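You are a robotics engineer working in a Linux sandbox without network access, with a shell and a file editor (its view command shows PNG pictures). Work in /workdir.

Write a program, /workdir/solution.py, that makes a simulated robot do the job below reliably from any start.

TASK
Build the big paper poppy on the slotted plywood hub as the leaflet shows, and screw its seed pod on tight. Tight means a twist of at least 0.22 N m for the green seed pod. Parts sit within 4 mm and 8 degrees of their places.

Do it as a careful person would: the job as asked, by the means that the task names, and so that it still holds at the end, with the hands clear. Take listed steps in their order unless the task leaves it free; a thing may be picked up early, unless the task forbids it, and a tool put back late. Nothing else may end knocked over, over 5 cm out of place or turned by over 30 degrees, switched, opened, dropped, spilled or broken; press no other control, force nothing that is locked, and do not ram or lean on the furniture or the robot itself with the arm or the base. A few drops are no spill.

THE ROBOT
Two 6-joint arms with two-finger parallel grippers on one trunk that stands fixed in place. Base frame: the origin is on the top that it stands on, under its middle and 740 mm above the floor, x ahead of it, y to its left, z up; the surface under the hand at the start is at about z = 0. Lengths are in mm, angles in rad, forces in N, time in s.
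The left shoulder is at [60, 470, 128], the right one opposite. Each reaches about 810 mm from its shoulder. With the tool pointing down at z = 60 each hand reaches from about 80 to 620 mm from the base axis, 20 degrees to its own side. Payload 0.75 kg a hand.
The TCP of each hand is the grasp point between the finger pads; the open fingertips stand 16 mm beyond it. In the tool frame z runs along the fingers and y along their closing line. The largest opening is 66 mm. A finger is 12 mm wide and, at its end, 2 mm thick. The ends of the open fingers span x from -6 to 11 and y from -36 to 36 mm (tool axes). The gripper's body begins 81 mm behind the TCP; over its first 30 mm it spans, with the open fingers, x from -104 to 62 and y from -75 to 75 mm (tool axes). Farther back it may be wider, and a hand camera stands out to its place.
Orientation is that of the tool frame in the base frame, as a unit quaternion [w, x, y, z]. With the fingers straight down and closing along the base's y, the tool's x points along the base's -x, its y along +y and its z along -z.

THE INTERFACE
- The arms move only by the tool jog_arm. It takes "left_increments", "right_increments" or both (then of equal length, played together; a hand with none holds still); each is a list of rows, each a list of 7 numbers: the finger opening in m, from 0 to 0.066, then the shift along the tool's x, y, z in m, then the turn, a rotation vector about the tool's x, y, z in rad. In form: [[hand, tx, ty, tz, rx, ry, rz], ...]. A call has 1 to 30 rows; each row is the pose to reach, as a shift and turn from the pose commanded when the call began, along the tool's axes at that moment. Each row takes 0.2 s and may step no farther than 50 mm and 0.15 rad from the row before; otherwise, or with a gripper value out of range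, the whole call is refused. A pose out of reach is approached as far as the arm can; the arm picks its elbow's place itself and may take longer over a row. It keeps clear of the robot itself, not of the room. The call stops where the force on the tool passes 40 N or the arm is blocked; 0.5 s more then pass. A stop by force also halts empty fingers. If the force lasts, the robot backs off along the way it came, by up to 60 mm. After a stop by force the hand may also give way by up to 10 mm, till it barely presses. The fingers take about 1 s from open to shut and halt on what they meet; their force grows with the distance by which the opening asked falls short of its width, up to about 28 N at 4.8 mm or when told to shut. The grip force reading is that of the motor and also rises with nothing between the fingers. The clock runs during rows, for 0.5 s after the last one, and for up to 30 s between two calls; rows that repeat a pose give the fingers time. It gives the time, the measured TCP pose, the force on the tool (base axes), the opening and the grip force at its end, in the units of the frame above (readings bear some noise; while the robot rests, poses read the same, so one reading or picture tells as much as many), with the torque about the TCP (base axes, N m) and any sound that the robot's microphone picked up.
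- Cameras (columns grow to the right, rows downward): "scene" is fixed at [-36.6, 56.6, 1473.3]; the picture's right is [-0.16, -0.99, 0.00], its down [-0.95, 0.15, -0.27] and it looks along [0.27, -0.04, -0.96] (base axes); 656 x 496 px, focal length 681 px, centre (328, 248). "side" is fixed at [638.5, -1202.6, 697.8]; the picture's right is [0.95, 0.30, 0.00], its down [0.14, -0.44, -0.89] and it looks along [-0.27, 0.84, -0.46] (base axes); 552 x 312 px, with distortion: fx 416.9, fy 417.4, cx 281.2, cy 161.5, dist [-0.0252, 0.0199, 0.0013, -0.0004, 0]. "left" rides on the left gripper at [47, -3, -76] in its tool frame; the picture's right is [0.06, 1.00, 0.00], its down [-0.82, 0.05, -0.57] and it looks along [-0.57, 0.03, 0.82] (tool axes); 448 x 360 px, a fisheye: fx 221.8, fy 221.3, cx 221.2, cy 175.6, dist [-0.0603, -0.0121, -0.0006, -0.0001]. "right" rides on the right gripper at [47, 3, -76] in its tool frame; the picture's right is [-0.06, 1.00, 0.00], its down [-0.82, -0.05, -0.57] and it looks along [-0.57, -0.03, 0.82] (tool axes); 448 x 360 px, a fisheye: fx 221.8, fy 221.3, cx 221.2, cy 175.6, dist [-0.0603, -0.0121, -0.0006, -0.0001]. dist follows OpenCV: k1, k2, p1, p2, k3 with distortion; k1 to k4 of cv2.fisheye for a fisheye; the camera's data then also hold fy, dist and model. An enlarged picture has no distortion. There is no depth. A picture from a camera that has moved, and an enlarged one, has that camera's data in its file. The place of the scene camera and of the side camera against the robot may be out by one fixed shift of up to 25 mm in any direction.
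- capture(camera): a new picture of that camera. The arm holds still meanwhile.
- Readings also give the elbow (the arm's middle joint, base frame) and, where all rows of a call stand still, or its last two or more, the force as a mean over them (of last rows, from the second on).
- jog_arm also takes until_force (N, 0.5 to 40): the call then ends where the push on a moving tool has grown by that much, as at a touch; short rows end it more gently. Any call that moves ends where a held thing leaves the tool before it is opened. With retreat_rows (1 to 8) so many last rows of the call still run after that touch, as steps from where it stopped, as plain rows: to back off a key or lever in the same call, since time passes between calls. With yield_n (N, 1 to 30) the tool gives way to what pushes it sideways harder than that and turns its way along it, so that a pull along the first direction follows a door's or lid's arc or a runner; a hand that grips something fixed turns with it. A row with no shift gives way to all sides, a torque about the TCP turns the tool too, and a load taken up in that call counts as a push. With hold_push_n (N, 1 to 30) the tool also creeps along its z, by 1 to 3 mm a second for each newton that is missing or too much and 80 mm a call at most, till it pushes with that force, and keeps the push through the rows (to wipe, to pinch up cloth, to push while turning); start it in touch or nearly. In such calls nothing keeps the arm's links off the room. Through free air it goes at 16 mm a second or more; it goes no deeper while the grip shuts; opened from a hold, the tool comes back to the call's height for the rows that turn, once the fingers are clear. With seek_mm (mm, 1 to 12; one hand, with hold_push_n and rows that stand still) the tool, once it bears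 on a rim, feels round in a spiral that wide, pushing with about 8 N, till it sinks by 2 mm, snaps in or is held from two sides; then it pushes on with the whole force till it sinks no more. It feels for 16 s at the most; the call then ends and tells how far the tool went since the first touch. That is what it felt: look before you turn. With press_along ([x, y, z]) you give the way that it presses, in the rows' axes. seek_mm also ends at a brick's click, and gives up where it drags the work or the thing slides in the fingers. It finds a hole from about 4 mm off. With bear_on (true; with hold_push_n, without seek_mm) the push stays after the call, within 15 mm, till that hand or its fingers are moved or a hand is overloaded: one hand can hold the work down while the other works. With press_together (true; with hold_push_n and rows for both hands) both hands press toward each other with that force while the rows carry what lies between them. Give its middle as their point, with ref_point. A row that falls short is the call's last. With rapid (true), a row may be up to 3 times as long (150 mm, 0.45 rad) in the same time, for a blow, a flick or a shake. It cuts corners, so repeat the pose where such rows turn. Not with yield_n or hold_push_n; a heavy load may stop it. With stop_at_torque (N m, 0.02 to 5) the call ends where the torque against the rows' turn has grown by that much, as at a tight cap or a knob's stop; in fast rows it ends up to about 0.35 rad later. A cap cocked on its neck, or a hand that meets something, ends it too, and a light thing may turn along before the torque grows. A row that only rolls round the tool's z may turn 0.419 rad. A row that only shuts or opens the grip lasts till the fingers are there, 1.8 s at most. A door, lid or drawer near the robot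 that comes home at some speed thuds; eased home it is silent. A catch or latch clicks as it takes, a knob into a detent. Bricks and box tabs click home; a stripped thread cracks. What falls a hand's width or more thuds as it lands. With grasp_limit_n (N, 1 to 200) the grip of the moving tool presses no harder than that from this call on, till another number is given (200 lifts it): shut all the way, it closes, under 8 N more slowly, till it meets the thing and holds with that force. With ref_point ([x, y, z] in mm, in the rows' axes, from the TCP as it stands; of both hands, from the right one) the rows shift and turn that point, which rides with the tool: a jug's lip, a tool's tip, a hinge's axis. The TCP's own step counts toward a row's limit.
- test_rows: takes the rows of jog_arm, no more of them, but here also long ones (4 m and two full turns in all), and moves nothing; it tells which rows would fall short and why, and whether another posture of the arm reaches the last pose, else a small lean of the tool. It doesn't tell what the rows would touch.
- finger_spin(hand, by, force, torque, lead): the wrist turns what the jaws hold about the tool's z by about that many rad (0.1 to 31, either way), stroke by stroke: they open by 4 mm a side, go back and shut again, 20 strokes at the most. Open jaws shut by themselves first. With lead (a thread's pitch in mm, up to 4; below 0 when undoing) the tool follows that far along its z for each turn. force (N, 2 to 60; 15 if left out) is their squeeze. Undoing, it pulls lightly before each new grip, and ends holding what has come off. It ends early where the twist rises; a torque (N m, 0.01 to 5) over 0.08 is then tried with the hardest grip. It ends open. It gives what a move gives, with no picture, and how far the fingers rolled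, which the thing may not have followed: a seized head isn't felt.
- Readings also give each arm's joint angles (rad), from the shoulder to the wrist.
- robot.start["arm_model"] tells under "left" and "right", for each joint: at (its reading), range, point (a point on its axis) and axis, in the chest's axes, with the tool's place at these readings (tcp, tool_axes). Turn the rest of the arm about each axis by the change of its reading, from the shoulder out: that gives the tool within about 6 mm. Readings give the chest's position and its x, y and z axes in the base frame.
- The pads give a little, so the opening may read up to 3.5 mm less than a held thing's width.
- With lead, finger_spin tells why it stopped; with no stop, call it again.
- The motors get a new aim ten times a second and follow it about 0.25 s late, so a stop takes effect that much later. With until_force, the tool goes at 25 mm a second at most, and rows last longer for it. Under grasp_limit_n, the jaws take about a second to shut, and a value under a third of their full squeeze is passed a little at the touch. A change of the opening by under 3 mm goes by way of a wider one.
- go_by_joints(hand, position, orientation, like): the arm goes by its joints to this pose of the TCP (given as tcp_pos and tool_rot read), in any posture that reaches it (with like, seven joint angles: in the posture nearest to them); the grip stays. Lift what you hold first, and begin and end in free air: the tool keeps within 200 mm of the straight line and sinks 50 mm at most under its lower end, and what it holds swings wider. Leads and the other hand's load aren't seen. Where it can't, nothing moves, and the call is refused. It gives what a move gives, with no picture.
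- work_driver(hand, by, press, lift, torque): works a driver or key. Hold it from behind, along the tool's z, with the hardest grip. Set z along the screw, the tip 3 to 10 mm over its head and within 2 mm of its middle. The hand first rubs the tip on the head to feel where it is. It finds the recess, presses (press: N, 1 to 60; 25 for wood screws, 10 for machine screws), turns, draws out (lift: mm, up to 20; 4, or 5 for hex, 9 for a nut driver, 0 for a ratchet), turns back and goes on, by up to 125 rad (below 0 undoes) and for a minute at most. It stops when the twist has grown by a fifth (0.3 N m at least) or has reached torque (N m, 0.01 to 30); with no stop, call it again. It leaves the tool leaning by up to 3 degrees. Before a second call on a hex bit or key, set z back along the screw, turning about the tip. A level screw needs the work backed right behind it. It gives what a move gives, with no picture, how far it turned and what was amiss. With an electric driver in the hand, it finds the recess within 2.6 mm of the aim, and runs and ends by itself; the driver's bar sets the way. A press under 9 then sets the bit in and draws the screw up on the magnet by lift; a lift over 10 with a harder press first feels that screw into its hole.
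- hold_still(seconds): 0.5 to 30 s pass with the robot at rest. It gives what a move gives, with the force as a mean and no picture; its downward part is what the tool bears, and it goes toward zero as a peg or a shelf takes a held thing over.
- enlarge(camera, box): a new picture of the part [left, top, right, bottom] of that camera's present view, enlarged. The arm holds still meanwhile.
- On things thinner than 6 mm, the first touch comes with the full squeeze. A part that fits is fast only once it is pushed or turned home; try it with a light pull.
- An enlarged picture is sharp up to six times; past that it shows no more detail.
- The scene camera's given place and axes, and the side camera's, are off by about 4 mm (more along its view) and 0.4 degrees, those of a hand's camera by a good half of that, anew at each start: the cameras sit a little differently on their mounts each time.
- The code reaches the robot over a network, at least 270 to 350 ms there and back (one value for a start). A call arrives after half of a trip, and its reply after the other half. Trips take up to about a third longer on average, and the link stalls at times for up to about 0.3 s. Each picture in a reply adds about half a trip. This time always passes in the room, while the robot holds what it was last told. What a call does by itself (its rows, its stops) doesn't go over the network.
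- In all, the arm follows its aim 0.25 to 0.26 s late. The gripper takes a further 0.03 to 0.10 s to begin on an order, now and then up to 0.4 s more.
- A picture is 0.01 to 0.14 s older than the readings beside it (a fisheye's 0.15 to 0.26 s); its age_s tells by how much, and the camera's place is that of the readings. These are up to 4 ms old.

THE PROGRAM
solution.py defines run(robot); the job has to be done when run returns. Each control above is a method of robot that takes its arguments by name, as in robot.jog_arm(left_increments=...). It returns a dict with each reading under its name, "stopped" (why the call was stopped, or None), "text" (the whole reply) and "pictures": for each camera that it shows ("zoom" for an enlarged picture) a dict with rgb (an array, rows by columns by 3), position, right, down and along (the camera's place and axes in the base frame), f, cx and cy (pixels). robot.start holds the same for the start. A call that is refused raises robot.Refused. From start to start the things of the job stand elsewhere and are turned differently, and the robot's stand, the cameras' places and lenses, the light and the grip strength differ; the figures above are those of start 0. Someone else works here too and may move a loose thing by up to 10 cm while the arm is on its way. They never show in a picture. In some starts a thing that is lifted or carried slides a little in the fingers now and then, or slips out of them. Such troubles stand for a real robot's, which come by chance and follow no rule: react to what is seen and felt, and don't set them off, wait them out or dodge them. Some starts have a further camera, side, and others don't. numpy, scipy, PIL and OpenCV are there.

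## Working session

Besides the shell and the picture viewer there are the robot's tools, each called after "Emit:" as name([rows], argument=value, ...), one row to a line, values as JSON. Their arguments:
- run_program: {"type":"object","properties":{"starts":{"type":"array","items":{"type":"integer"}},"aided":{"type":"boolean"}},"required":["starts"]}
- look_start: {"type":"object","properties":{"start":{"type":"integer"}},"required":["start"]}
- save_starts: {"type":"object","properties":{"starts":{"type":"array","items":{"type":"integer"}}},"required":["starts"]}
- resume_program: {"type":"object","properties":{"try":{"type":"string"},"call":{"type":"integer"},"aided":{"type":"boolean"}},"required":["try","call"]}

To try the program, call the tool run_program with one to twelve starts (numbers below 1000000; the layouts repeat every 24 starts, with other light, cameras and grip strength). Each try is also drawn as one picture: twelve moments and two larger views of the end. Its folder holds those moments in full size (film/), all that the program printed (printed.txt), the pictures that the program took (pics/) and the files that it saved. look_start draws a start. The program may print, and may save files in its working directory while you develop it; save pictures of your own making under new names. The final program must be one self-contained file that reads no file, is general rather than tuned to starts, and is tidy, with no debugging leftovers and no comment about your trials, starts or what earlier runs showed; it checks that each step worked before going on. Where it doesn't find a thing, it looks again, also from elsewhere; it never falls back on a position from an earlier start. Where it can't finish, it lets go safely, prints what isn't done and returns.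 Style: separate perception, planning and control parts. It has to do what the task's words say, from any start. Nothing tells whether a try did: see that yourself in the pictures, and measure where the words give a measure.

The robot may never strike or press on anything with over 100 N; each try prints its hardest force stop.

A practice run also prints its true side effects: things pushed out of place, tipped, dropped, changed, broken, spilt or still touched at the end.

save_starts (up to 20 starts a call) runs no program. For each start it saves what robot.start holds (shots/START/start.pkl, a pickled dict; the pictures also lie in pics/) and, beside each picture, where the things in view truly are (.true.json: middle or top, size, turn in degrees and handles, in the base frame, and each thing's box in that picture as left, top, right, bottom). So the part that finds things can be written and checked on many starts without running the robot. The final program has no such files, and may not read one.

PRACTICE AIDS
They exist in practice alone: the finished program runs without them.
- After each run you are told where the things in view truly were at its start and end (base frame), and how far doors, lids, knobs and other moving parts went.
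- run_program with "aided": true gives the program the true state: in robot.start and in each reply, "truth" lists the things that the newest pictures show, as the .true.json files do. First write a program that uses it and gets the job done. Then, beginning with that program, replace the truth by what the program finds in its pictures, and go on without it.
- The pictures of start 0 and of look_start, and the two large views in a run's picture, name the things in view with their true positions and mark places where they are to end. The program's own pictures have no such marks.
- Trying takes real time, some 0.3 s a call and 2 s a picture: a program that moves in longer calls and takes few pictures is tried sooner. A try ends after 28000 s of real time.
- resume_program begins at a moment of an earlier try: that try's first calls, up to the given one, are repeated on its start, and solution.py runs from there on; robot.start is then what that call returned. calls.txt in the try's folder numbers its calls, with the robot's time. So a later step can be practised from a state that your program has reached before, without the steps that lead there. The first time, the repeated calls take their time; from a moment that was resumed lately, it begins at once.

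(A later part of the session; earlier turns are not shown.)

```bash
cd /workdir/dev; cat src/28_world.py src/29_sight.py
```

```text
class World:
    """What is known of the table: where things are and how far the flower has got."""

    LOW, HIGH, PITCH = np.array([-120.0, -800.0]), np.array([780.0, 800.0]), 2.0

    def __init__(self):
        self.hub, self.fitted, self.loose = None, set(), []
        self.leaflet, self.boards = None, []
        self.phantoms = []  # parts that seemed to be there from afar, and weren't on a closer look
        self.ground, self.table = None, None  # a map of where things may be put, and the table top's outline

    def open_places(self, kind=None):
        return [place for place, (belongs, _) in PLACES.items() if place not in self.fitted and kind in (None, belongs)]

    def due(self):
        """The loose parts of the kind that the leaflet asks for next."""
        return [part for part in self.loose if part.kind == PLACES[self.open_places()[0]][0]]

    def place_of(self, part):
        """The open place that a part counted as loose has in fact gone into, if any."""
        for place in self.open_places(part.kind) * (part in self.due()):
            seat = self.hub.pose @ RESTING[place][1]
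            turn = np.linalg.norm(difference(seat, part.pose)[:3]) if part.kind in BLADES else tilt(part.pose)
            x, y, z = carry(inverse(seat), part.pose[:3, 3])
            if turn < 7 * DEG and np.hypot(x, y) < 4 and z < 12:
                return place
        return None

    def missing(self):
        """The kinds of the things that are still to be found."""
        wanted = Counter(PLACES[place][0] for place in self.open_places()) - Counter(part.kind for part in self.loose)
        return ["hub"] * (self.hub is None) + list(wanted.elements())

    def map_fixtures(self, view):
        """Find the table top, the leaflet and the boards in a view of the whole table."""
        chart = Chart(view, self.LOW, self.HIGH, 0.0, self.PITCH)
        self.ground = cv2.morphologyEx((chart.material == TABLE).astype(np.uint8), cv2.MORPH_OPEN, np.ones((3, 3))) > 0
        self.table = self.LOW + self.PITCH * cv2.convexHull(cv2.findNonZero(self.ground.astype(np.uint8)))[:, 0]
        coarse = Chart(view, self.LOW, self.HIGH, 0.0, 2 * self.PITCH)
        leaflet = search_leaflet(coarse)
        self.leaflet = leaflet.pose if leaflet.score > 0.3 else None
        self.boards = search_boards(self.table_only(coarse))

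    def edge_gap(self, point):
        """How far a point is from the table's edge."""
        return cv2.pointPolygonTest(self.table.astype(np.float32), tuple(map(float, point)), True)

    def table_only(self, chart):
        """The chart without the leaflet's drawings and without what lies beyond the table's edges."""
        table = [Patch(np.c_[self.table, np.zeros(len(self.table))], "table", True)]
        chart = chart.without(~chart.region(table, np.eye(4), 5))
        return chart if self.leaflet is None else chart.less([Patch(leaflet_face(), "card", True)], self.leaflet, 8)

    def unexplained(self, chart, save=None):
        """The chart without the leaflet and without all known parts save one."""
        chart = self.table_only(chart)
        for part in [self.hub] * (self.hub is not None) + self.loose:
            if part is not save:
                chart = chart.less(self.figure(part), part.pose)
        return chart

    def figure(self, part):
        return flower_figure(self.fitted) if part.kind == "hub" else FIGURES[part.kind]

    def off_boards(self, chart):
        """The chart without the boards' wood, which looks like the hub's."""
        for board in self.boards:
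            chart = chart.without(chart.region(board_figure(board.half), board.pose, 5) & np.isin(chart.material, (PALE, BROWN)))
        return chart

    def review(self, view):
        """Forget what a view belies, and look in it for what is missing."""
        chart = self.table_only(Chart(view, self.LOW, self.HIGH, 10.0, self.PITCH))
        for part in [self.hub] * (self.hub is not None) + self.loose:
            match = chart.match(self.figure(part), part.pose, 16)
            if match.clash > 0.22:
                self.forget(part)
            elif match.score > 0.5 and distance(match.pose, part.pose) > 12:
                part.pose = match.pose
        if self.hub is None:
            match = search_flower(self.off_boards(self.unexplained(chart)), self.fitted, (330, 0), 420)
            self.hub = Part("hub", match.pose) if match.score > 0.35 else None
        for place in self.open_places() * (self.hub is not None):
            kind, seat = RESTING[place]
            if kind in BLADES and kind in self.missing() and chart.match(FIGURES[kind], self.hub.pose @ seat, 6).score > 0.6:
                self.take_in(kind, self.hub.pose @ seat)
        if set(BLADES) & set(self.missing()):
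            for kind, match in search_petals(self.unexplained(chart)):
                self.take_in(kind, self.supported(kind, match.pose))
        for kind in {"ring", "pod"} & set(self.missing()):
            self.take_in(kind, self.spot_round(chart, kind, (330, 0), 700))
        for part in [self.hub] * (self.hub is not None) + self.loose:
            self.ground |= chart.region(self.figure(part), part.pose, 12)
        self.ground |= chart.material == TABLE

    def take_in(self, kind, pose):
        """Count a find as a loose part if one of its kind is missing, and if it isn't known to be a phantom."""
        others = [part for part in self.phantoms + self.loose if part.kind == kind]
        if pose is not None and kind in self.missing() and all(distance(part.pose, pose) > 20 for part in others):
            self.loose.append(Part(kind, pose))

    def spot_round(self, chart, kind, point, reach, save=None):
        """The rough pose of the ring or the pod, on the table or else fallen into the flower; or None."""
        match = search_round(self.unexplained(chart, save), kind, point, reach)
        if match.score > 0.5:
            return match.pose
        if self.hub is not None:
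            match = chart.match(FIGURES[kind], shift(z=BOSS_TOP) @ self.hub.pose, FLOWER_RADIUS - 30)
        return match.pose if match.score > 0.5 else None

    def forget(self, part):
        if part is self.hub:
            self.hub = None
        elif part in self.loose:
            self.loose.remove(part)

    def supported(self, kind, pose):
        """A petal's rough pose, made upright in a slot or a socket and lying anywhere else."""
        for slot in self.open_places(kind) * (self.hub is not None):
            seat = self.hub.pose @ RESTING[slot][1]
            if distance(seat, pose) < 20 and abs(wrap(heading(pose) - heading(seat))) < 0.15:
                return seat
        for board in self.boards:
            for socket in board.sockets():
                if np.linalg.norm((socket - pose[:3, 3])[:2]) < 22 and abs(wrap(heading(pose) - heading(board.pose), np.pi / 2)) < 0.15:
                    return frame(rot_z(heading(pose)) @ rot_y(SOCKET_PITCH), socket)
        return BLADES[kind].laid(pose)


HEIGHTS = {"ring": RING_TOP, "pod": POD_TOP}
LEVEL = 0.002  # how far a thing that lies flat may seem to be tilted, in rad


def refine(view, outline, pose, doubt, reach):
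    """Fit an outline that is already within reach mm of its edges."""
    reaches = [step for step in (8, 6, 4, 3, 2, 1.4, 1, 0.7, 0.5) if step <= reach] + [0.5]
    return align(view, outline, pose, doubt, reaches)


def fit_petal(view, kind, guesses, doubt):
    """A petal's full pose from rough ones: first by its colours alone, then by its edges."""
    flat = plain(view)
    rough = max((align(flat, OUTLINES[kind], guess, doubt, (14, 11, 8, 6, 4, 3, 2, 2)) for guess in guesses), key=lambda fit: fit.count)
    return refine(view, OUTLINES[kind], rough.pose, np.multiply(doubt, 0.5), 2)


def fit_supported(view, kind, pose):
    """A petal's pose, given a rough one and that it rests on the table, in a socket or in a slot."""
    axes = np.kron(np.eye(2), pose[:3, :3])

    def prior(level, turn, sideways):
        return axes.T @ np.diag(1 / np.square([level, level, turn, sideways, sideways, 2.0])) @ axes
    outline = resting_outline(kind, pose)
    rough = align(plain(view), outline, pose, prior(0.01, 0.15, 10), (14, 11, 8, 6, 4, 3, 2, 2))
    return refine(view, outline, rough.pose, prior(0.025, 0.05, 4), 3)


def has_moved(view, figure, pose):
    """Whether a view belies that a thing is still at some pose."""
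    chart = Chart.around(view, pose[:3, 3], 220)
    here, around = chart.match(figure, pose, 4), chart.match(figure, pose, 30)
    return here.clash > 0.25 or around.score > here.score + 0.12


def sight_flower(view, world, reach, doubt):
    """The hub's pose, within reach mm of where it is thought to be, or None."""
    pose, figure = world.hub.pose, flower_figure(world.fitted)
    if reach > 6:
        chart = world.off_boards(world.unexplained(Chart.around(view, pose[:3, 3], reach + 190, HUB_TOP), world.hub))
        match = chart.search(figure, [pose @ turn for turn in headings((0, 0, 0), 24, 6)], reach, (-3, -1.5, 0, 1.5, 3))
        pose, reach = match.pose, 4
    fit = refine(view, flower_outline(world.fitted), pose, doubt, reach)
    return fit if fit.share > 0.6 and fit.count > 25 else None


def sight_petal(view, chart, world, part):
    """The best of a petal's fits either way up, resting as usual or leaning on something."""
    kind, blade = part.kind, BLADES[part.kind]
    found = [match.pose for other, match in search_petals(chart) if other == kind] or [part.pose]
    pose = min(found, key=lambda pose: np.linalg.norm(carry(pose, blade.middle) - carry(part.pose, blade.middle)))
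    rolls = [shift(*blade.middle) @ frame(rot_x(roll * DEG)) @ shift(*-blade.middle) for roll in (0, -14, 14)]
    doubt = (0.3, 0.3, 0.2, 15, 15, 15)
    free = fit_petal(view, kind, [chart.match(FIGURES[kind], part.pose, 40).pose] + [pose @ roll for roll in rolls], doubt)
    flipped = fit_petal(view, kind, [blade.laid(pose, True) @ roll for roll in rolls], doubt)
    fits = [(0.0, fit_supported(view, kind, world.supported(kind, rough))) for rough in (pose, free.pose)]
    fits += [(0.04, free), (0.04, fit_supported(view, kind, blade.laid(flipped.pose, True))), (0.08, flipped)]
    return max(fits, key=lambda entry: entry[1].share + entry[1].count / 400 - entry[0])[1]


def shows_its_marks(view, kind, pose):
    """Whether the face toward the camera is as it should be: the pod's dark star and the ring's anthers are on top."""
    sight = unit(carry(inverse(pose), view.pose[:3, 3]) - (0, 0, HEIGHTS[kind] / 2))
    on_top = sight[2] > 0
    points = circle(24 if kind == "ring" else 8, (HEIGHTS[kind] - 1) * on_top, 90)
    red, green, blue = view.colours(view.project(carry(pose, points))[None])[0].T
    marked = red - blue > 35 if kind == "ring" else (green < blue + 12) & (green < red + 15)
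    return abs(sight[2]) < 0.15 or (marked.mean() > 0.15) == on_top


def sight_round(view, kind, pose):
    """The fit of the ring or the pod near a rough pose: standing level if it does, and else in any attitude."""
    fit = refine(view, OUTLINES[kind], pose, (LEVEL, LEVEL, LEVEL, 5, 5, 5), 4)
    if fit.share > 0.8 and shows_its_marks(view, kind, fit.pose):
        return fit
    middle, fits = shift(z=HEIGHTS[kind] / 2), [(0.0, fit)]
    attitudes = [(180, 0)] + list(itertools.product((30, 90, 150) if kind == "pod" else (20, 45, 150), range(0, 360, 30)))
    for pitch, yaw in attitudes:
        guess = pose @ middle @ frame(rot_z(yaw * DEG) @ rot_y(pitch * DEG)) @ inverse(middle)
        slant, depth = (LEVEL, 5) if pitch == 180 else (0.3, 15)
        fits.append((0.04 if pitch == 180 else 0.08, align(view, OUTLINES[kind], guess, (slant, slant, LEVEL, depth, depth, depth), (6, 4, 3, 2, 1, 0.5, 0.5))))
    return max(fits, key=lambda entry: entry[1].share - entry[0] + shows_its_marks(view, kind, entry[1].pose))[1]


def sight_loose(view, world, part):
    """A loose part's pose in a close view of the place where it is thought to be, or None."""
    chart = Chart.around(view, part.pose[:3, 3], 230)
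    if part.kind in BLADES:
        fit = sight_petal(view, world.unexplained(chart, part), world, part)
    else:
        pose = world.spot_round(chart, part.kind, part.pose[:3, 3], 130, part)
        fit = pose is not None and sight_round(view, part.kind, pose)
    return fit if fit and fit.share > 0.55 else None


def sight_held(view, kind, grip, roughly):
    """The pose, in the tool's axes, of the part between the fingers, or None."""
    if kind not in BLADES:
        fit = refine(view, OUTLINES[kind], view.tool @ grip, (0.02, 0.02, LEVEL, 3, 3, 2), 4 if roughly else 2)
    elif roughly:
        pads = carry(inverse(grip), (PAD_X, 0, 10))
        lever = np.block([[np.eye(3), np.zeros((3, 3))], [np.cross(np.eye(3), pads).T, np.eye(3)]])
        prior = lever.T @ np.diag(1 / np.square([0.04, 0.08, 0.04, 2.0, 1.0, 2.0])) @ lever
        fits = [refine(view, OUTLINES[kind], view.tool @ grip @ shift(*pads) @ frame(rot_y(swing * DEG)) @ shift(*-pads), prior, 4)
                for swing in (0, -9, 9, -18, 18, -30, 30, 45)]
        fit = max(fits, key=lambda fit: fit.share + fit.count / 200 + 0.1 * (fit is fits[0]))
    else:
        fit = refine(view, OUTLINES[kind], view.tool @ grip, (0.01, 0.015, 0.01, 1, 1, 1), 1.4)
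    return inverse(view.tool) @ fit.pose if fit.share > 0.55 and fit.count > 15 else None


def sight_fitted(view, world, place, height=POD_TRAVEL):
    """The pose of the part in a place on the flower, or None; a pod is expected at some height above its seat."""
    kind, pose = RESTING[place]
    doubt = (0.03, 0.05, 0.02, 0.7, 0.7, 5) if kind in BLADES else (0.01, 0.01, LEVEL, 0.5, 0.5, 5)
    guess = world.hub.pose @ pose @ shift(z=height * (kind == "pod"))
    fit = refine(view, fitted_outline(place, world.fitted), guess, doubt, 3)
    return fit.pose if fit.share > (0.55 if kind in BLADES else 0.4) else None


def is_home(place, pose):
    """Whether a part at this pose in the hub's frame is fitted; the pod only has to stand on the stud."""
    miss = difference(RESTING[place][1], pose)
    highest = POD_TRAVEL + 3 if place == "pod" else 3.0
    return np.linalg.norm(miss[:3]) < 3.5 * DEG and np.linalg.norm(miss[3:5]) < 2.5 and miss[5] < highest


def cover_part(view, kind, pose):
    for patch in FIGURES[kind]:
        view.cover(carry(pose, patch.points), patch.convex, 1.0 if patch.convex else 3.0)


def arm_hulls(kinematics, angles):
    """Convex clouds that take in an arm's foot, links and hand."""
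    shoulder, elbow, wrist = kinematics.joints_at(angles)
    ball = np.r_[drum(42, -35, 35, 8), circle(55, 0, 8)]
    hand = carry(kinematics.forward(angles), np.concatenate([block(*box) for box in HAND_BOXES] + [finger_hull(WIDE_OPEN, 1), finger_hull(WIDE_OPEN, -1)]))
    return [drum(ARM_FOOT, 0, 20) + shoulder * (1, 1, 0), np.r_[ball + shoulder, ball + elbow], np.r_[ball + elbow, ball + wrist], hand]
```

```bash
cd /workdir/dev; cat src/24_search.py; sed -n 1,200p src/10_base.py
```

```text
# What a pixel shows ...
UNKNOWN, TABLE, PALE, CRIMSON, SCARLET, ORANGE, BLACK, LIME, BROWN = range(9)
# ... and how well that agrees with each shade that a part's figure is drawn in.
AGREEMENT = {name: np.array(row, np.float32) for name, row in {
    "large": (0, -1.5, -1.5, 1.0, 1.0, -0.3, 0, 0, 0),
    "small": (0, -1.5, -1.0, -0.3, 1.0, 1.0, 0, 0, 0),
    "black": (0, -1.5, -1.5, -0.2, -0.2, -0.5, 1.0, -1.0, 0),
    "wood": (0, -1.5, 1.0, 0, 0, 0, 0, 0, 0),
    "slot": (0, -3.0, -4.0, 0, 0, 0, 4.0, 0, 4.0),
    "anthers": (0, -1.0, 0, -1.0, -1.0, -0.5, 0.2, 0.5, 1.0),
    "green": (0, -0.7, -0.3, -1.0, -1.0, -1.0, -0.3, 1.0, 0),
    "card": (0, -1.5, 0, 0, 0, 0, 0, 0, 0),
    "table": (0, 1.0, -0.5, 0, 0, 0, 0, 0, 0),
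    "clear": (0, 1.0, 0.6, 0, 0, 0, -0.7, 0, 0),
    "halo": (0, 0.3, 0, -0.2, -0.2, -0.2, -0.2, -0.2, 0)}.items()}
SHADES = list(AGREEMENT)
TABLE_COLOUR = np.array([130.0, 168.0, 160.0])
PLAIN_COLOURS = np.float32([TABLE_COLOUR] * 3 + [(200, 40, 30)] * 3 + [(40, 40, 40), (150, 200, 90), TABLE_COLOUR])

Patch = namedtuple("Patch", "points shade convex")
Match = namedtuple("Match", "score pose clash")


def hue_saturation_value(rgb):
    hue, saturation, value = cv2.split(cv2.cvtColor(np.ascontiguousarray(rgb, np.float32) / 255, cv2.COLOR_RGB2HSV))
    return (hue + 60) % 360 - 60, saturation, value


def white_balance(picture):
    """The gains that give the table top its usual colour in a camera's pictures."""
    hue, saturation, value = hue_saturation_value(picture["rgb"])
    table = (hue > 125) & (hue < 215) & (saturation > 0.12) & (value > 0.2)
    return (TABLE_COLOUR / np.median(picture["rgb"][table], 0) if table.sum() > 200 else np.ones(3)).astype(np.float32)


def classify(rgb, glare, spot=0):
    """The material at each pixel; warm patches up to spot pixels wide that are darker than all round are brown."""
    hue, saturation, value = hue_saturation_value(rgb)
    paper = (hue > -25) & (value > 0.3) & (((hue < 24) & (saturation > 0.45))
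                                           | ((hue < 18) & (saturation > np.interp(hue, (8, 18), (0.22, 0.38))) & (value > 0.6))
                                           | ((hue < 45) & (saturation > 0.5) & (rgb[..., 0] > glare)))
    green = (hue > np.where(rgb[..., 0] < 0.7 * glare, 55, 66)) & (hue <= 125)
    warm = (hue > 20) & (hue < 66) & ~green & (saturation > 0.27)
    sunken = value < 0.8 * cv2.morphologyEx(value, cv2.MORPH_CLOSE, np.ones((spot, spot), np.uint8)) if spot else False
    rules = ((TABLE, (hue > 125) & (hue < 215) & (saturation > 0.11) & (value > 0.23)),
             (BROWN, warm & sunken & (value > 0.2)),
             (CRIMSON, paper & (hue < 5.5)), (SCARLET, paper & (hue < 9)), (ORANGE, paper),
             (LIME, green & (saturation > 0.15) & (value > 0.3)),
             (BROWN, warm & (value > 0.26) & (value < 0.5)),
             (BLACK, value < np.where(saturation < 0.2, 0.5, 0.41)))
    return np.select([mask for _, mask in rules], [material for material, _ in rules], PALE).astype(np.uint8)


def plain(view):
    """The view in flat colours, without shadows or grain for an outline to catch on."""
    flat = copy.copy(view)
    flat.rgb = cv2.GaussianBlur(PLAIN_COLOURS[classify(view.rgb, view.glare)], (0, 0), 1.0)
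    return flat


def petal_figure(kind):
    blade = BLADES[kind]
    return [Patch(blade.border, "black", False), Patch(blade.coloured, kind, False), Patch(PEG_CORNERS, "black", True)]


FIGURES = {"large": petal_figure("large"), "small": petal_figure("small"),
           "ring": [Patch(drum(RING_RADIUS, 0, 8), "anthers", True), Patch(circle(RING_CORE, RING_TOP), "black", True)],
           "pod": [Patch(np.concatenate([circle(*ring) for ring in POD_PROFILE]), "green", True)]}


def flower_figure(fitted):
    """The hub with what has been fitted to it."""
    figure = [Patch(drum(HUB_RADIUS, 0, HUB_TOP, 36), "wood", True)]
    figure += [Patch(carry(slot, rectangle(*SLOT_HALF, HUB_TOP - SLOT_FLOOR)), "slot", True) for slot in SLOTS]
    figure += [Patch(drum(BOSS_RADIUS, HUB_TOP, BOSS_TOP), "wood", True)]
    return figure + [patch._replace(points=carry(pose, patch.points))
                     for place, (kind, pose) in RESTING.items() if place in fitted for patch in FIGURES[kind]]


def leaflet_face(top=LEAFLET_HEIGHT, half=LEAFLET_HALF):
    return np.array([(z * np.tan(LEAFLET_LEAN), y, z) for y, z in ((half, 0), (half, top), (-half, top), (-half, 0))])


class Chart:
    """A view redrawn as a map of the materials on a level plane; rows run along y and columns along x."""

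    def __init__(self, view, low, high, height=10.0, pitch=2.0):
        self.eye, self.low, self.height, self.pitch = view.pose[:3, 3], np.array(low, float), height, pitch
        x, y = np.meshgrid(np.arange(low[0], high[0], pitch), np.arange(low[1], high[1], pitch))
        pixels = view.project(np.dstack([x, y, np.full_like(x, height, dtype=float)]))
        steep = np.hypot(x - self.eye[0], y - self.eye[1]) < 2 * (self.eye[2] - height)
        self.material = classify(view.colours(pixels), view.glare, int(28 / pitch)) * (view.shows(pixels) & steep)

    @classmethod
    def around(cls, view, point, radius, height=10.0):
        return cls(view, point[:2] - radius, point[:2] + radius, height)

    def cells(self, points):
        """Where points in space appear on the chart."""
        rays = points - self.eye
        reach = (self.height - self.eye[2]) / np.minimum(rays[:, 2:], -20.0)
        return (self.eye[:2] + reach * rays[:, :2] - self.low) / self.pitch

    def point(self, cell, height):
        """The point at some height that appears in a cell."""
        ray = np.r_[self.low + np.multiply(cell, self.pitch), self.height] - self.eye
        return self.eye + ray * (height - self.eye[2]) / ray[2]

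    def polygons(self, figure, pose):
        for patch in figure:
            corners = np.rint(self.cells(carry(pose, patch.points)) * 8).astype(np.int32)
            yield cv2.convexHull(corners)[:, 0] if patch.convex else corners

    def region(self, figure, pose, margin):
        mask = np.zeros_like(self.material)
        for polygon in self.polygons(figure, pose):
            cv2.fillPoly(mask, [polygon], 1, shift=3)
            cv2.polylines(mask, [polygon], True, 1, int(2 * margin / self.pitch), shift=3)
        return mask > 0

    def without(self, mask):
        """The chart with a region that is accounted for taken off."""
        rest = copy.copy(self)
        rest.material = self.material * ~mask
        return rest

    def less(self, figure, pose, margin=5.0):
        return self.without(self.region(figure, pose, margin))

    def match(self, figure, pose, reach):
        """Shift a figure by up to reach mm to where it agrees best; a score of 1 is full agreement."""
        polygons = list(self.polygons(figure, pose))
        halo, play = int(8 / self.pitch), int(reach / self.pitch)
        corner = np.concatenate(polygons).min(0) // 8 - halo
        size = np.concatenate(polygons).max(0) // 8 + halo + 2 - corner
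        drawing = np.full(size[::-1], 255, np.uint8)
        for polygon, patch in zip(polygons, figure):
            cv2.fillPoly(drawing, [(polygon - 8 * corner).astype(np.int32)], SHADES.index(patch.shade), shift=3)
        near = cv2.erode(drawing, cv2.getStructuringElement(cv2.MORPH_ELLIPSE, (2 * halo + 1,) * 2)) < 255
        drawing[near & (drawing == 255)] = SHADES.index("halo")
        window = cv2.warpAffine(self.material, np.c_[np.eye(2), play - corner], tuple(map(int, size + 2 * play)),
                                flags=cv2.INTER_NEAREST, borderValue=UNKNOWN)
        layers = [(AGREEMENT[SHADES[k]], (drawing == k).astype(np.float32)) for k in np.unique(drawing)[:-1]]
        full = sum(weights.max() * mask.sum() for weights, mask in layers)
        scores = sum(cv2.matchTemplate(weights[window], mask, cv2.TM_CCORR) for weights, mask in layers)
        ramp = np.abs(np.arange(-play, play + 1)) * 1e-6 * full
        _, top, _, (column, row) = cv2.minMaxLoc(scores - ramp - ramp[:, None])
        under = window[row:row + size[1], column:column + size[0]]
        clash = -sum((np.minimum(weights, 0)[under] * mask).sum() for weights, mask in layers)
        nearness = (self.eye[2] - carry(pose, figure[0].points)[:, 2].mean()) / (self.eye[2] - self.height)
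        return Match(top / full, shift(*(np.array([column, row]) - play) * self.pitch * nearness) @ pose, clash / full)

    def search(self, figure, poses, reach, turns=(0,)):
        """The best match among some poses, refined by small turns about the figure's middle."""
        best = max((self.match(figure, pose, reach) for pose in poses), key=lambda match: match.score)
        middle = shift(*carry(best.pose, figure[0].points.mean(0)))
        return max((self.match(figure, middle @ frame(rot_z(turn * DEG)) @ inverse(middle) @ best.pose, min(reach, 20 + reach / 10))
                    for turn in turns), key=lambda match: match.score)


def headings(point, span, step):
    return [frame(rot_z(yaw * DEG), point) for yaw in np.arange(-span / 2, span / 2, step)]


def search_leaflet(chart):
    front = rectangle(40, LEAFLET_HALF + 50) + (-40, 0, 0)
    figure = [Patch(np.r_[front, leaflet_face(120, LEAFLET_HALF + 50)], "table", True), Patch(leaflet_face(160), "card", True)]
    return chart.search(figure, headings((550, 0, 0), 60, 5), 300, range(-3, 4))


def board_figure(half):
    return [Patch(rectangle(*half, BOARD_TOP), "wood", True)]


def search_boards(chart):
    """Both boards; either size is tried first, since petals may hide which is which."""
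    tries = []
    for halves in (BOARD_HALVES, BOARD_HALVES[::-1]):
        rest, matches = chart, {}
        for half in halves:
            figure = [Patch(rectangle(half[0] + 15, half[1] + 15), "table", True)] + board_figure(half)
            matches[half] = rest.search(figure, headings((300, 0, 0), 180, 10), 600, range(-6, 7, 2))
            rest = rest.less(board_figure(half), matches[half].pose)
        tries.append(matches)
    best = max(tries, key=lambda matches: sum(match.score for match in matches.values()))
    return [Board(match.pose, half) for half, match in best.items() if match.score > 0.25]


def search_round(chart, kind, point, reach):
    """The ring or the pod."""
    surround = Patch(circle((RING_RADIUS if kind == "ring" else POD_RADIUS) + 10, 8), "clear", True)
    return chart.search([surround] + FIGURES[kind], [shift(*point[:2])], reach)


def search_flower(chart, fitted, point, reach):
    alike = all((slot in fitted) == ((slot + 2) % 8 in fitted) for slot in range(8))
    return chart.search(flower_figure(fitted), headings((*point[:2], 0), 90 if alike else 360, 7.5), reach, (-4, -2, 0, 2, 4))


def search_petals(chart):
    """The kinds and matches of all petals on a chart, the plainest first."""
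    found, tried = [], np.zeros_like(chart.material)
    for _ in range(16):
        paper = np.isin(chart.material, (CRIMSON, SCARLET, ORANGE)) & (tried == 0)
        _, depth, _, cell = cv2.minMaxLoc(cv2.distanceTransform(paper.astype(np.uint8), cv2.DIST_L2, 3))
        if depth * chart.pitch < 10:
            break
        matches = {}
        for kind, blade in BLADES.items():
            poses = [pose for yaw in np.arange(0, 360, 15) * DEG
                     for pose in (blade.lying(yaw), frame(rot_z(yaw) @ rot_y(SOCKET_PITCH), (0, 0, BOARD_TOP)))]
            middles = [carry(pose, blade.middle) for pose in poses]
            poses = [shift(*(chart.point(cell, middle[2]) - middle)) @ pose for pose, middle in zip(poses, middles)]
            matches[kind] = chart.search(FIGURES[kind], poses, 44, (-9, -6, -3, 0, 3, 6, 9))
        kind = max(matches, key=lambda kind: matches[kind].score * np.ptp(BLADES[kind].border[:, 1]))
        if matches[kind].score > 0.3:
            found.append((kind, matches[kind]))
            chart = chart.less(FIGURES[kind], matches[kind].pose)
        cv2.circle(tried, cell, int(depth), 1, -1)
    return sorted(found, key=lambda item: -item[1].score)
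"""Build the paper poppy: four large petals, four small petals, the stamen ring, the seed pod.

The file has five parts: geometry, perception, planning, control and the job itself.
Lengths are in mm and angles in rad; a pose is a 4 x 4 matrix in the robot's base frame.
"""
import contextlib
import copy
import itertools
import re
from collections import Counter, namedtuple
from dataclasses import dataclass
from functools import lru_cache

import cv2
import numpy as np
from scipy.interpolate import CubicSpline
from scipy.optimize import least_squares
from scipy.spatial import cKDTree
from scipy.spatial.transform import Rotation

# ======================================================================================
# Geometry: poses, the parts' shapes and the arms' kinematics
# ======================================================================================

DEG = np.pi / 180
UP = np.array([0.0, 0.0, 1.0])
SIDES = ("left", "right")


def rot_x(angle):
    c, s = np.cos(angle), np.sin(angle)
    return np.array([[1, 0, 0], [0, c, -s], [0, s, c]])


def rot_y(angle):
    c, s = np.cos(angle), np.sin(angle)
    return np.array([[c, 0, s], [0, 1, 0], [-s, 0, c]])


def rot_z(angle):
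    c, s = np.cos(angle), np.sin(angle)
    return np.array([[c, -s, 0], [s, c, 0], [0, 0, 1]])


def turn_matrix(vector):
    return cv2.Rodrigues(np.asarray(vector, float))[0]


def turn_vector(matrix):
    return Rotation.from_matrix(matrix[:3, :3]).as_rotvec()


def frame(rotation=None, position=(0, 0, 0)):
    pose = np.eye(4)
    if rotation is not None:
        pose[:3, :3] = rotation
    pose[:3, 3] = position
    return pose


def shift(x=0.0, y=0.0, z=0.0):
    return frame(None, (x, y, z))


def inverse(pose):
    return frame(pose[:3, :3].T, -pose[:3, :3].T @ pose[:3, 3])


def carry(pose, points):
    """Points given in a pose's own axes, expressed in the axes that the pose is given in."""
    return np.asarray(points, float) @ pose[:3, :3].T + pose[:3, 3]


def nudge(step):
    """The pose for six small numbers: a rotation vector, then a shift."""
    return frame(turn_matrix(step[:3]), step[3:])


def difference(pose, other):
    """The nudge, in the axes of pose, that leads from pose to other."""
    between = inverse(pose) @ other
    return np.r_[turn_vector(between), between[:3, 3]]


def distance(pose, other):
    return float(np.linalg.norm(pose[:3, 3] - other[:3, 3]))


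def bearing(vector):
    return float(np.arctan2(vector[1], vector[0]))


def heading(pose):
    return bearing(pose[:, 0])


def tilt(pose):
    return float(np.arccos(np.clip(pose[2, 2], -1, 1)))


def wrap(angle, period=2 * np.pi):
    return (angle + period / 2) % period - period / 2


def unit(vectors):
    return vectors / np.maximum(np.linalg.norm(vectors, axis=-1, keepdims=True), 1e-9)


def circle(radius, height, count=24):
    angles = np.arange(count) * 2 * np.pi / count
    return np.c_[radius * np.cos(angles), radius * np.sin(angles), np.full(count, float(height))]


def drum(radius, low, high, count=24):
    return np.r_[circle(radius, low, count), circle(radius, high, count)]


def rectangle(half_x, half_y, height=0.0):
    return np.array([(half_x, half_y, height), (-half_x, half_y, height),
                     (-half_x, -half_y, height), (half_x, -half_y, height)])


def block(low, high, pitch=1e9):
    """A grid of points that fills a box, its corners included."""
    axes = [np.linspace(a, b, int((b - a) / pitch) + 2) if b > a else [a] for a, b in zip(low, high)]
    return np.stack(np.meshgrid(*axes, indexing="ij"), -1).reshape(-1, 3).astype(float)


DOWN = rot_y(np.pi)  # the tool's axes with the fingers straight down

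# The hub's frame lies in the middle of its underside, with x toward an outer slot.
HUB_RADIUS, HUB_TOP, FLOWER_RADIUS = 68.0, 20.0, 166.0
BOSS_RADIUS, BOSS_TOP = 12.0, 38.0
STUD_RADIUS, STUD_TOP = 4.0, 60.0
SLOT_HALF, SLOT_FLOOR, SLOT_PITCH = np.array([6.3, 8.3]), 4.0, 3.7 * DEG
SLOTS = [frame(rot_z(k * np.pi / 4)) @ shift(x=28.0 if k % 2 else 52.0, z=SLOT_FLOOR) for k in range(8)]
SLOTS_FOR = {"large": (0, 2, 4, 6), "small": (1, 3, 5, 7)}

# A petal's frame lies in the middle of its peg's foot, with x toward the blade.
PEG_HALF, PEG_HEIGHT, PEG_BEVEL = np.array([6.0, 8.0]), 33.0, 0.7
PEG_CORNERS = block((*-PEG_HALF, 0), (*PEG_HALF, PEG_HEIGHT))

# The ring's and the pod's frames lie in the middle of their undersides.
RING_RADIUS, RING_PLATE = 29.0, 3.0
RING_CORE, RING_TOP, RING_HOLE = 17.3, 12.0, 4.6
POD_RADIUS, POD_TOP, POD_TRAVEL, THREAD_PITCH = 17.0, 30.0, 8.3, 1.25
POD_PROFILE = ((14.9, 0.0), (14.9, 12.0), (15.4, 11.0), (16.4, 13.0), (17.0, 19.0), (16.7, 25.0), (14.0, 28.2))

# A petal board's frame lies in the middle of its underside; it has a socket at each corner.
BOARD_HALVES, BOARD_TOP = ((111.0, 98.0), (94.0, 89.0)), 12.0
SOCKET_INSET, SOCKET_HALF, SOCKET_TOP, SOCKET_PITCH = 25.0, 14.0, 27.0, 5 * DEG

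# The leaflet's frame lies in the middle of its lower edge, with x toward its back.
LEAFLET_HALF, LEAFLET_HEIGHT, LEAFLET_LEAN = 210.0, 265.0, 27 * DEG
POLE_RADIUS, POLE_FOOT, ARM_FOOT = 22.0, 52.0, 112.0


class Blade:
    """A petal's paper blade, given by its side edge (root to corner) and half of its far rim."""

    def __init__(self, side, rim, rest_pitch, flipped_pitch):
        side, rim, mirror = np.array(side), np.array(rim), np.array([1, -1, 1])
        self.side = CubicSpline(np.linspace(0, 1, len(side)), side)
        across = np.r_[side[-1:], rim, rim[-2::-1] * mirror, side[-1:] * mirror]
        self.rim = CubicSpline(np.linspace(0, 1, len(across)), across)
        self.root, self.tip = side[0] * (1, 0, 1), rim[-1]
        self.rest_pitch, self.flipped_pitch = rest_pitch, flipped_pitch
        self.border = self.contour(0.0)
        self.coloured = self.contour(0.27)
        self.middle = self.coloured.mean(0)

    def contour(self, start):
        """The closed edge of the blade from a share of its length outward."""
        side = self.side(np.linspace(start, 1, 12))
        return np.r_[side, self.rim(np.linspace(0, 1, 12))[1:-1], side[::-1] * (1, -1, 1)]

    def spine(self, along):
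        return self.root + np.multiply.outer(along, self.tip - self.root)

    def surface(self):
        rows = []
        for along in np.linspace(0.04, 1, 14):
            edge, middle = self.side(along), self.spine(along)
            across = np.linspace(-1, 1, int(edge[1] / 4) + 2)
            rows.append(middle + np.c_[across ** 2, across, across ** 2] * (edge - middle))
        return np.concatenate(rows)

    def lying(self, yaw, flipped=False):
        """The pose of a petal that lies on the table with its peg at the origin."""
        turn = rot_z(yaw + np.pi) @ rot_y(-self.flipped_pitch) if flipped else rot_z(yaw) @ rot_y(self.rest_pitch)
        return frame(turn, (0, 0, -(PEG_CORNERS @ turn[2]).min()))

    def laid(self, pose, flipped=False):
        """The lying pose that covers the same ground as some other pose."""
        middle = carry(pose, self.middle)
        lying = self.lying(bearing(middle - pose[:3, 3]), flipped)
        return shift(*(middle - carry(lying, self.middle))[:2]) @ lying


BLADES = {
```

```bash
cd /workdir/dev; ls /workdir/runs | tail -5; cat lg.sh; grep -v "^ *[0-9]* *f[0-9]\|close_in\|robot:" /workdir/runs/042_start49/log.txt | cut -c1-190 | head -90
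```

```text
040_start52
040_start53
040_start54
041_start54
042_start49
#!/bin/bash
# lg.sh run from to [all]
f=/workdir/runs/$1/log.txt
sed -E 's/(left|right) joints allow a turn about the tool.s z of: \[[^]]*\]( \/ )?//g; s/stops so far: [0-9]+, the hardest at [0-9]+ N( \/ )?//' $f | grep -vE "robot: None *$" | awk -v a=${2:-0} -v b=${3:-99999} '$1>=a && $1<=b' | { if [ -n "$4" ]; then cat; else grep -v " f[0-9][0-9][0-9]_"; fi; } | cut -c1-200
1893 STEP call 683 fitted ['0', '2', '3', '4', '5', '6']
1902 SURVEY 1 missing [] hub [368.9 -65.1 1.4 | yaw 40.9 tilt 0.0] r[ 135 -187    0] p[179 -95   0] s[532   0   4]
1902 PLAN adopt right small [396.8 -67.1 5.4 | yaw -4.1 tilt 3.7]->7 [396.8 -67.1 5.4 | yaw -4.1 tilt 0.0] cost 0.3 lean 12
1910   confirm 7 (-0.7 3.1 -0.4 deg, -0.38 -0.01 -4.16 mm) T[394.2 -65.7 16.7 | yaw -8.0 tilt 31.0]
1910 STEP call 690 fitted ['0', '2', '3', '4', '5', '6', '7']
1921 SURVEY 2 missing [] hub [368.1 -65.2 0.8 | yaw 40.9 tilt 0.0] r[ 135 -187    0] p[179 -95   0] s[532   0   4]
1937 PRINT Setback: a small petal isn't where it was.
1937 STEP call 700 fitted ['0', '2', '3', '4', '5', '6', '7']
1946 SURVEY 3 missing ['small'] hub [368.1 -65.2 0.8 | yaw 40.9 tilt 0.0] r[ 135 -187    0] p[179 -95   0]
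1946 SURVEY 4 missing ['small'] hub [368.1 -65.2 0.8 | yaw 40.9 tilt 0.0] r[ 135 -187    0] p[179 -95   0]
1954 SURVEY 5 missing ['small'] hub [368.1 -65.2 0.8 | yaw 40.9 tilt 0.0] r[ 135 -187    0] p[ 181 -112    0]
1969 SURVEY 6 missing ['small'] hub [368.1 -65.2 0.8 | yaw 40.9 tilt 0.0] r[ 135 -187    0] p[185 -95   0]
1983 SURVEY 7 missing ['small'] hub [368.1 -65.2 0.8 | yaw 40.9 tilt 0.0] r[ 135 -187    0] p[ 168 -112    0]
1999 SURVEY 8 missing ['small'] hub [368.1 -65.2 0.8 | yaw 40.9 tilt 0.0] r[ 135 -187    0] p[ 168 -112    0]
2011 SURVEY 9 missing ['small'] hub [368.1 -65.2 0.8 | yaw 40.9 tilt 0.0] r[ 135 -187    0] p[ 170 -130    0]
2021 SURVEY 10 missing ['small'] hub [368.1 -65.2 0.8 | yaw 40.9 tilt 0.0] r[ 135 -187    0] p[181 -95   0]
2032 SURVEY 11 missing [] hub [368.1 -65.2 0.8 | yaw 40.9 tilt 0.0] r[ 135 -187    0] p[181 -95   0] s[397 -66   4]
2058 PRINT Setback: a small petal isn't where it was.
2058 STEP call 742 fitted ['0', '2', '3', '4', '5', '6', '7']
2068 SURVEY 12 missing ['small'] hub [368.1 -65.2 0.8 | yaw 40.9 tilt 0.0] r[ 135 -187    0] p[181 -95   0]
2068 SURVEY 13 missing ['small'] hub [368.1 -65.2 0.8 | yaw 40.9 tilt 0.0] r[ 135 -187    0] p[181 -95   0]
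2076 SURVEY 14 missing ['small'] hub [368.1 -65.2 0.8 | yaw 40.9 tilt 0.0] r[ 135 -187    0] p[181 -95   0]
2090 SURVEY 15 missing ['small'] hub [368.1 -65.2 0.8 | yaw 40.9 tilt 0.0] r[ 135 -187    0] p[181 -95   0]
2106 SURVEY 16 missing ['small'] hub [368.1 -65.2 0.8 | yaw 40.9 tilt 0.0] r[ 135 -187    0] p[181 -95   0]
2121 SURVEY 17 missing ['small'] hub [368.1 -65.2 0.8 | yaw 40.9 tilt 0.0] r[ 135 -187    0] p[181 -95   0]
2133 SURVEY 18 missing ['small'] hub [368.1 -65.2 0.8 | yaw 40.9 tilt 0.0] r[ 135 -187    0] p[181 -95   0]
2143 SURVEY 19 missing ['small'] hub [368.1 -65.2 0.8 | yaw 40.9 tilt 0.0] r[ 135 -187    0] p[181 -95   0]
2155 SURVEY 20 missing ['small'] hub [368.1 -65.2 0.8 | yaw 40.9 tilt 0.0] r[ 135 -187    0] p[181 -95   0]
2167 SURVEY 21 missing ['small'] hub [368.1 -65.2 0.8 | yaw 40.9 tilt 0.0] r[ 135 -187    0] p[181 -95   0]
2178 SURVEY 22 missing ['small'] hub [368.1 -65.2 0.8 | yaw 40.9 tilt 0.0] r[ 135 -187    0] p[181 -95   0]
2186 SURVEY 23 missing ['small'] hub [368.1 -65.2 0.8 | yaw 40.9 tilt 0.0] r[ 135 -187    0] p[181 -95   0]
2198 SURVEY 24 missing ['small'] hub [368.1 -65.2 0.8 | yaw 40.9 tilt 0.0] r[ 135 -187    0] p[181 -95   0]
2214 SURVEY 25 missing ['small'] hub [368.1 -65.2 0.8 | yaw 40.9 tilt 0.0] r[ 135 -187    0] p[181 -95   0]
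2214 PLAN tip right hub [368.1 -65.2 0.8 | yaw 40.9 tilt 0.0]->None [523.7 -613.4 177.6 | yaw -81.0 tilt 80.0] cost 1.3 lean 0
2219   inspected [368.6 -64.9 0.6 | yaw 40.9 tilt 0.0] T[369.0 -66.0 0.0 | yaw -49.0 tilt 0.0]
2219 PLAN tip right hub [368.6 -64.9 0.6 | yaw 40.9 tilt 0.0]->None [523.7 -613.4 177.6 | yaw -81.0 tilt 80.0] cost 1.3 lean 0
2233   sink [369.8 -62.5  61.3] [0.3 0.9 2.4]
2234   gap 6.80 32.80
2248   tip (14.5 25.1 95.2 deg, -1.37 1.55 2.75 mm) 6.80 [-0.9 -0.2  0.7] [ 0.1  0.1 -0. ]
2259   tip (14.5 24.5 95.8 deg, -1.39 1.56 -2.75 mm) 6.80 [ 3.5  1.4 -3.9] [ 0.2 -0.   0. ]
2270   tip (14.4 24.6 95.3 deg, -1.39 1.56 2.74 mm) 6.80 [-3.5 -0.6 -1.5] [0.  0.1 0. ]
2274   tip (-10.5 21.5 68.2 deg, -0.04 1.59 2.75 mm) 6.80 [ 1.2 -0.5 -3.9] [-0.  0.  0.]
2288   sink [370.9 -64.5  60.6] [ 0.6 -1.3  2.4]
2288   let go  [ 0.6 -1.3  2.4]
2292 STEP call 831 fitted ['0', '2', '3', '4', '5', '6', '7']
2300 SURVEY 26 missing [] hub [368.3 -65.4 1.3 | yaw 40.8 tilt 0.0] r[ 135 -187    0] p[181 -95   0] s[ 408 -516    4]
2300 PLAN fit right small [408.0 -516.0 3.9 | yaw 147.0 tilt 41.0]->1 [370.3 -37.5 5.3 | yaw 85.8 tilt 0.0] cost 1.9 lean 20
2309   inspected [408.6 -507.7 12.0 | yaw 158.3 tilt 46.3] T[413.8 -499.0 13.7 | yaw 160.0 tilt 47.0]
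2309 PLAN fit right small [408.6 -507.7 12.0 | yaw 158.3 tilt 46.3]->1 [370.3 -37.5 5.3 | yaw 85.8 tilt 0.0] cost 1.5 lean 12
2320   sink [ 386.3 -488.4   39.2] [ 0.1 -0.8  2.9]
2322   gap 14.90 32.50
2328   grip True (-0.5 -2.2 -0.8 deg, 1.53 0.28 -0.15 mm) T[370.0 -19.2 35.2 | yaw 86.0 tilt 1.0] [368.5 -17.3 35.7 | yaw 85.2 tilt 0.5]
2328   offset [20.7  2.6 29.3] kin [21.1  3.6 30.4]
2338   offset [-0.6 -0.9 21. ] kin [-0.3 -0.2 21.5]
2342   offset [ 0.2 -1.1 19.8] kin [ 0.4 -0.4 20.3]
2353   offset [ 1.  -0.3 19.6] kin [ 1.3  0.6 19.9]
2356   sink [1.1 0.7 8.3] [-0.2  0.3  1.5]
2359   bear_down [0.7 1.1 0. ] [ 0.1 -0.2 12.4]
2359   let go [0.7 1.1 0. ] [ 0.1 -0.2 12.4]
2363   confirm 1 (-0.4 0.2 0.7 deg, 0.05 0.09 1.30 mm) T[370.8 -39.4 5.6 | yaw 86.0 tilt 4.0]
2363 STEP call 873 fitted ['0', '1', '2', '3', '4', '5', '6', '7']
2373 SURVEY 27 missing [] hub [368.3 -66.1 1.2 | yaw 40.4 tilt 0.0] r[ 135 -187    0] p[181 -95   0]
2373 PLAN fit right ring [135.2 -187.1 0.0 | yaw 0.0 tilt 0.0]->ring [368.3 -66.1 39.2 | yaw -49.6 tilt 0.0] cost 0.0 lean 0
2380   inspected [135.5 -186.1 1.5 | yaw -0.0 tilt 0.0] T[136.0 -186.0 0.0 | yaw 6.0 tilt 0.0]
2380 PLAN fit right ring [135.5 -186.1 1.5 | yaw -0.0 tilt 0.0]->ring [368.3 -66.1 39.2 | yaw -49.6 tilt 0.0] cost 0.0 lean 0
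2388   sink [ 137.5 -186.9   21.2] [ 1.  -0.5  1.6]
2389   gap 56.40 32.80
2394   grip True (-1.3 -1.4 0.0 deg, 1.95 0.20 -1.25 mm) T[371.0 -67.0 78.0 | yaw -43.0 tilt 0.0] [370.8 -67.7 79.9 | yaw -49.1 tilt 2.6]
2394   offset [ 1.6  0.8 40.5] kin [ 2.1  0.5 40.4]
2407   offset [-0.9  0.6 27.1] kin [-0.2  0.4 27. ]
2411   offset [-1.  -0.1 25.9] kin [-0.2 -0.2 25.9]
2414   offset [-0.9  0.1 25.6] kin [-0.2 -0.  26.1]
2417   sink [-0.2 -0.3 13.8] [0.9 0.2 1. ]
2421   bear_down [-0.1  0.3  1.1] [1.6 1.3 5.7]
2422   bear_down [-0.1  0.3  0.9] [-0.2 -0.4  6.8]
2422   let go [-0.1  0.3  0.9] [-0.2 -0.4  6.8]
2425   confirm ring (-0.5 0.5 0.0 deg, 0.51 1.03 2.25 mm) T[369.0 -66.0 39.0 | yaw -43.0 tilt 0.0]
2425 STEP call 911 fitted ['0', '1', '2', '3', '4', '5', '6', '7', 'ring']
2435 SURVEY 28 missing [] hub [368.4 -66.3 0.7 | yaw 40.6 tilt 0.0] p[181 -95   0]
2435 PLAN fit right pod [181.1 -94.6 0.0 | yaw 0.0 tilt 0.0]->pod [368.4 -66.3 50.7 | yaw -79.4 tilt 0.0] cost 0.0 lean 0
2443   inspected [177.7 -94.3 1.0 | yaw -0.0 tilt 0.0] T[178.0 -94.0 0.0 | yaw -97.0 tilt 0.0]
2443 PLAN fit right pod [177.7 -94.3 1.0 | yaw -0.0 tilt 0.0]->pod [368.4 -66.3 50.7 | yaw -79.4 tilt 0.0] cost 0.0 lean 0
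2451   sink [179.9 -95.5  24.7] [-0.4  0.2  1.4]
2452   gap 32.30 33.10
2457   grip True (-1.5 -0.1 -0.1 deg, 1.50 0.48 -0.50 mm) T[370.0 -67.0 83.0 | yaw -176.0 tilt 0.0] [369.5 -68.3 83.2 | yaw -79.1 tilt 1.6]
2457   offset [ 1.2  0.6 31.3] kin [ 2.1  0.1 32.1]
2462   offset [-0.8  0.6 12.1] kin [ 0.3  0.7 13.2]
2465   offset [-1.3  0.2 13.8] kin [-0.4 -0.1 13.7]
2467   offset [-0.6  0.3 13.5] kin [ 0.3  0.  14.1]
2470   sink [-0.4  1.1  6.2] [ 0.8 -0.4  7.8]
```

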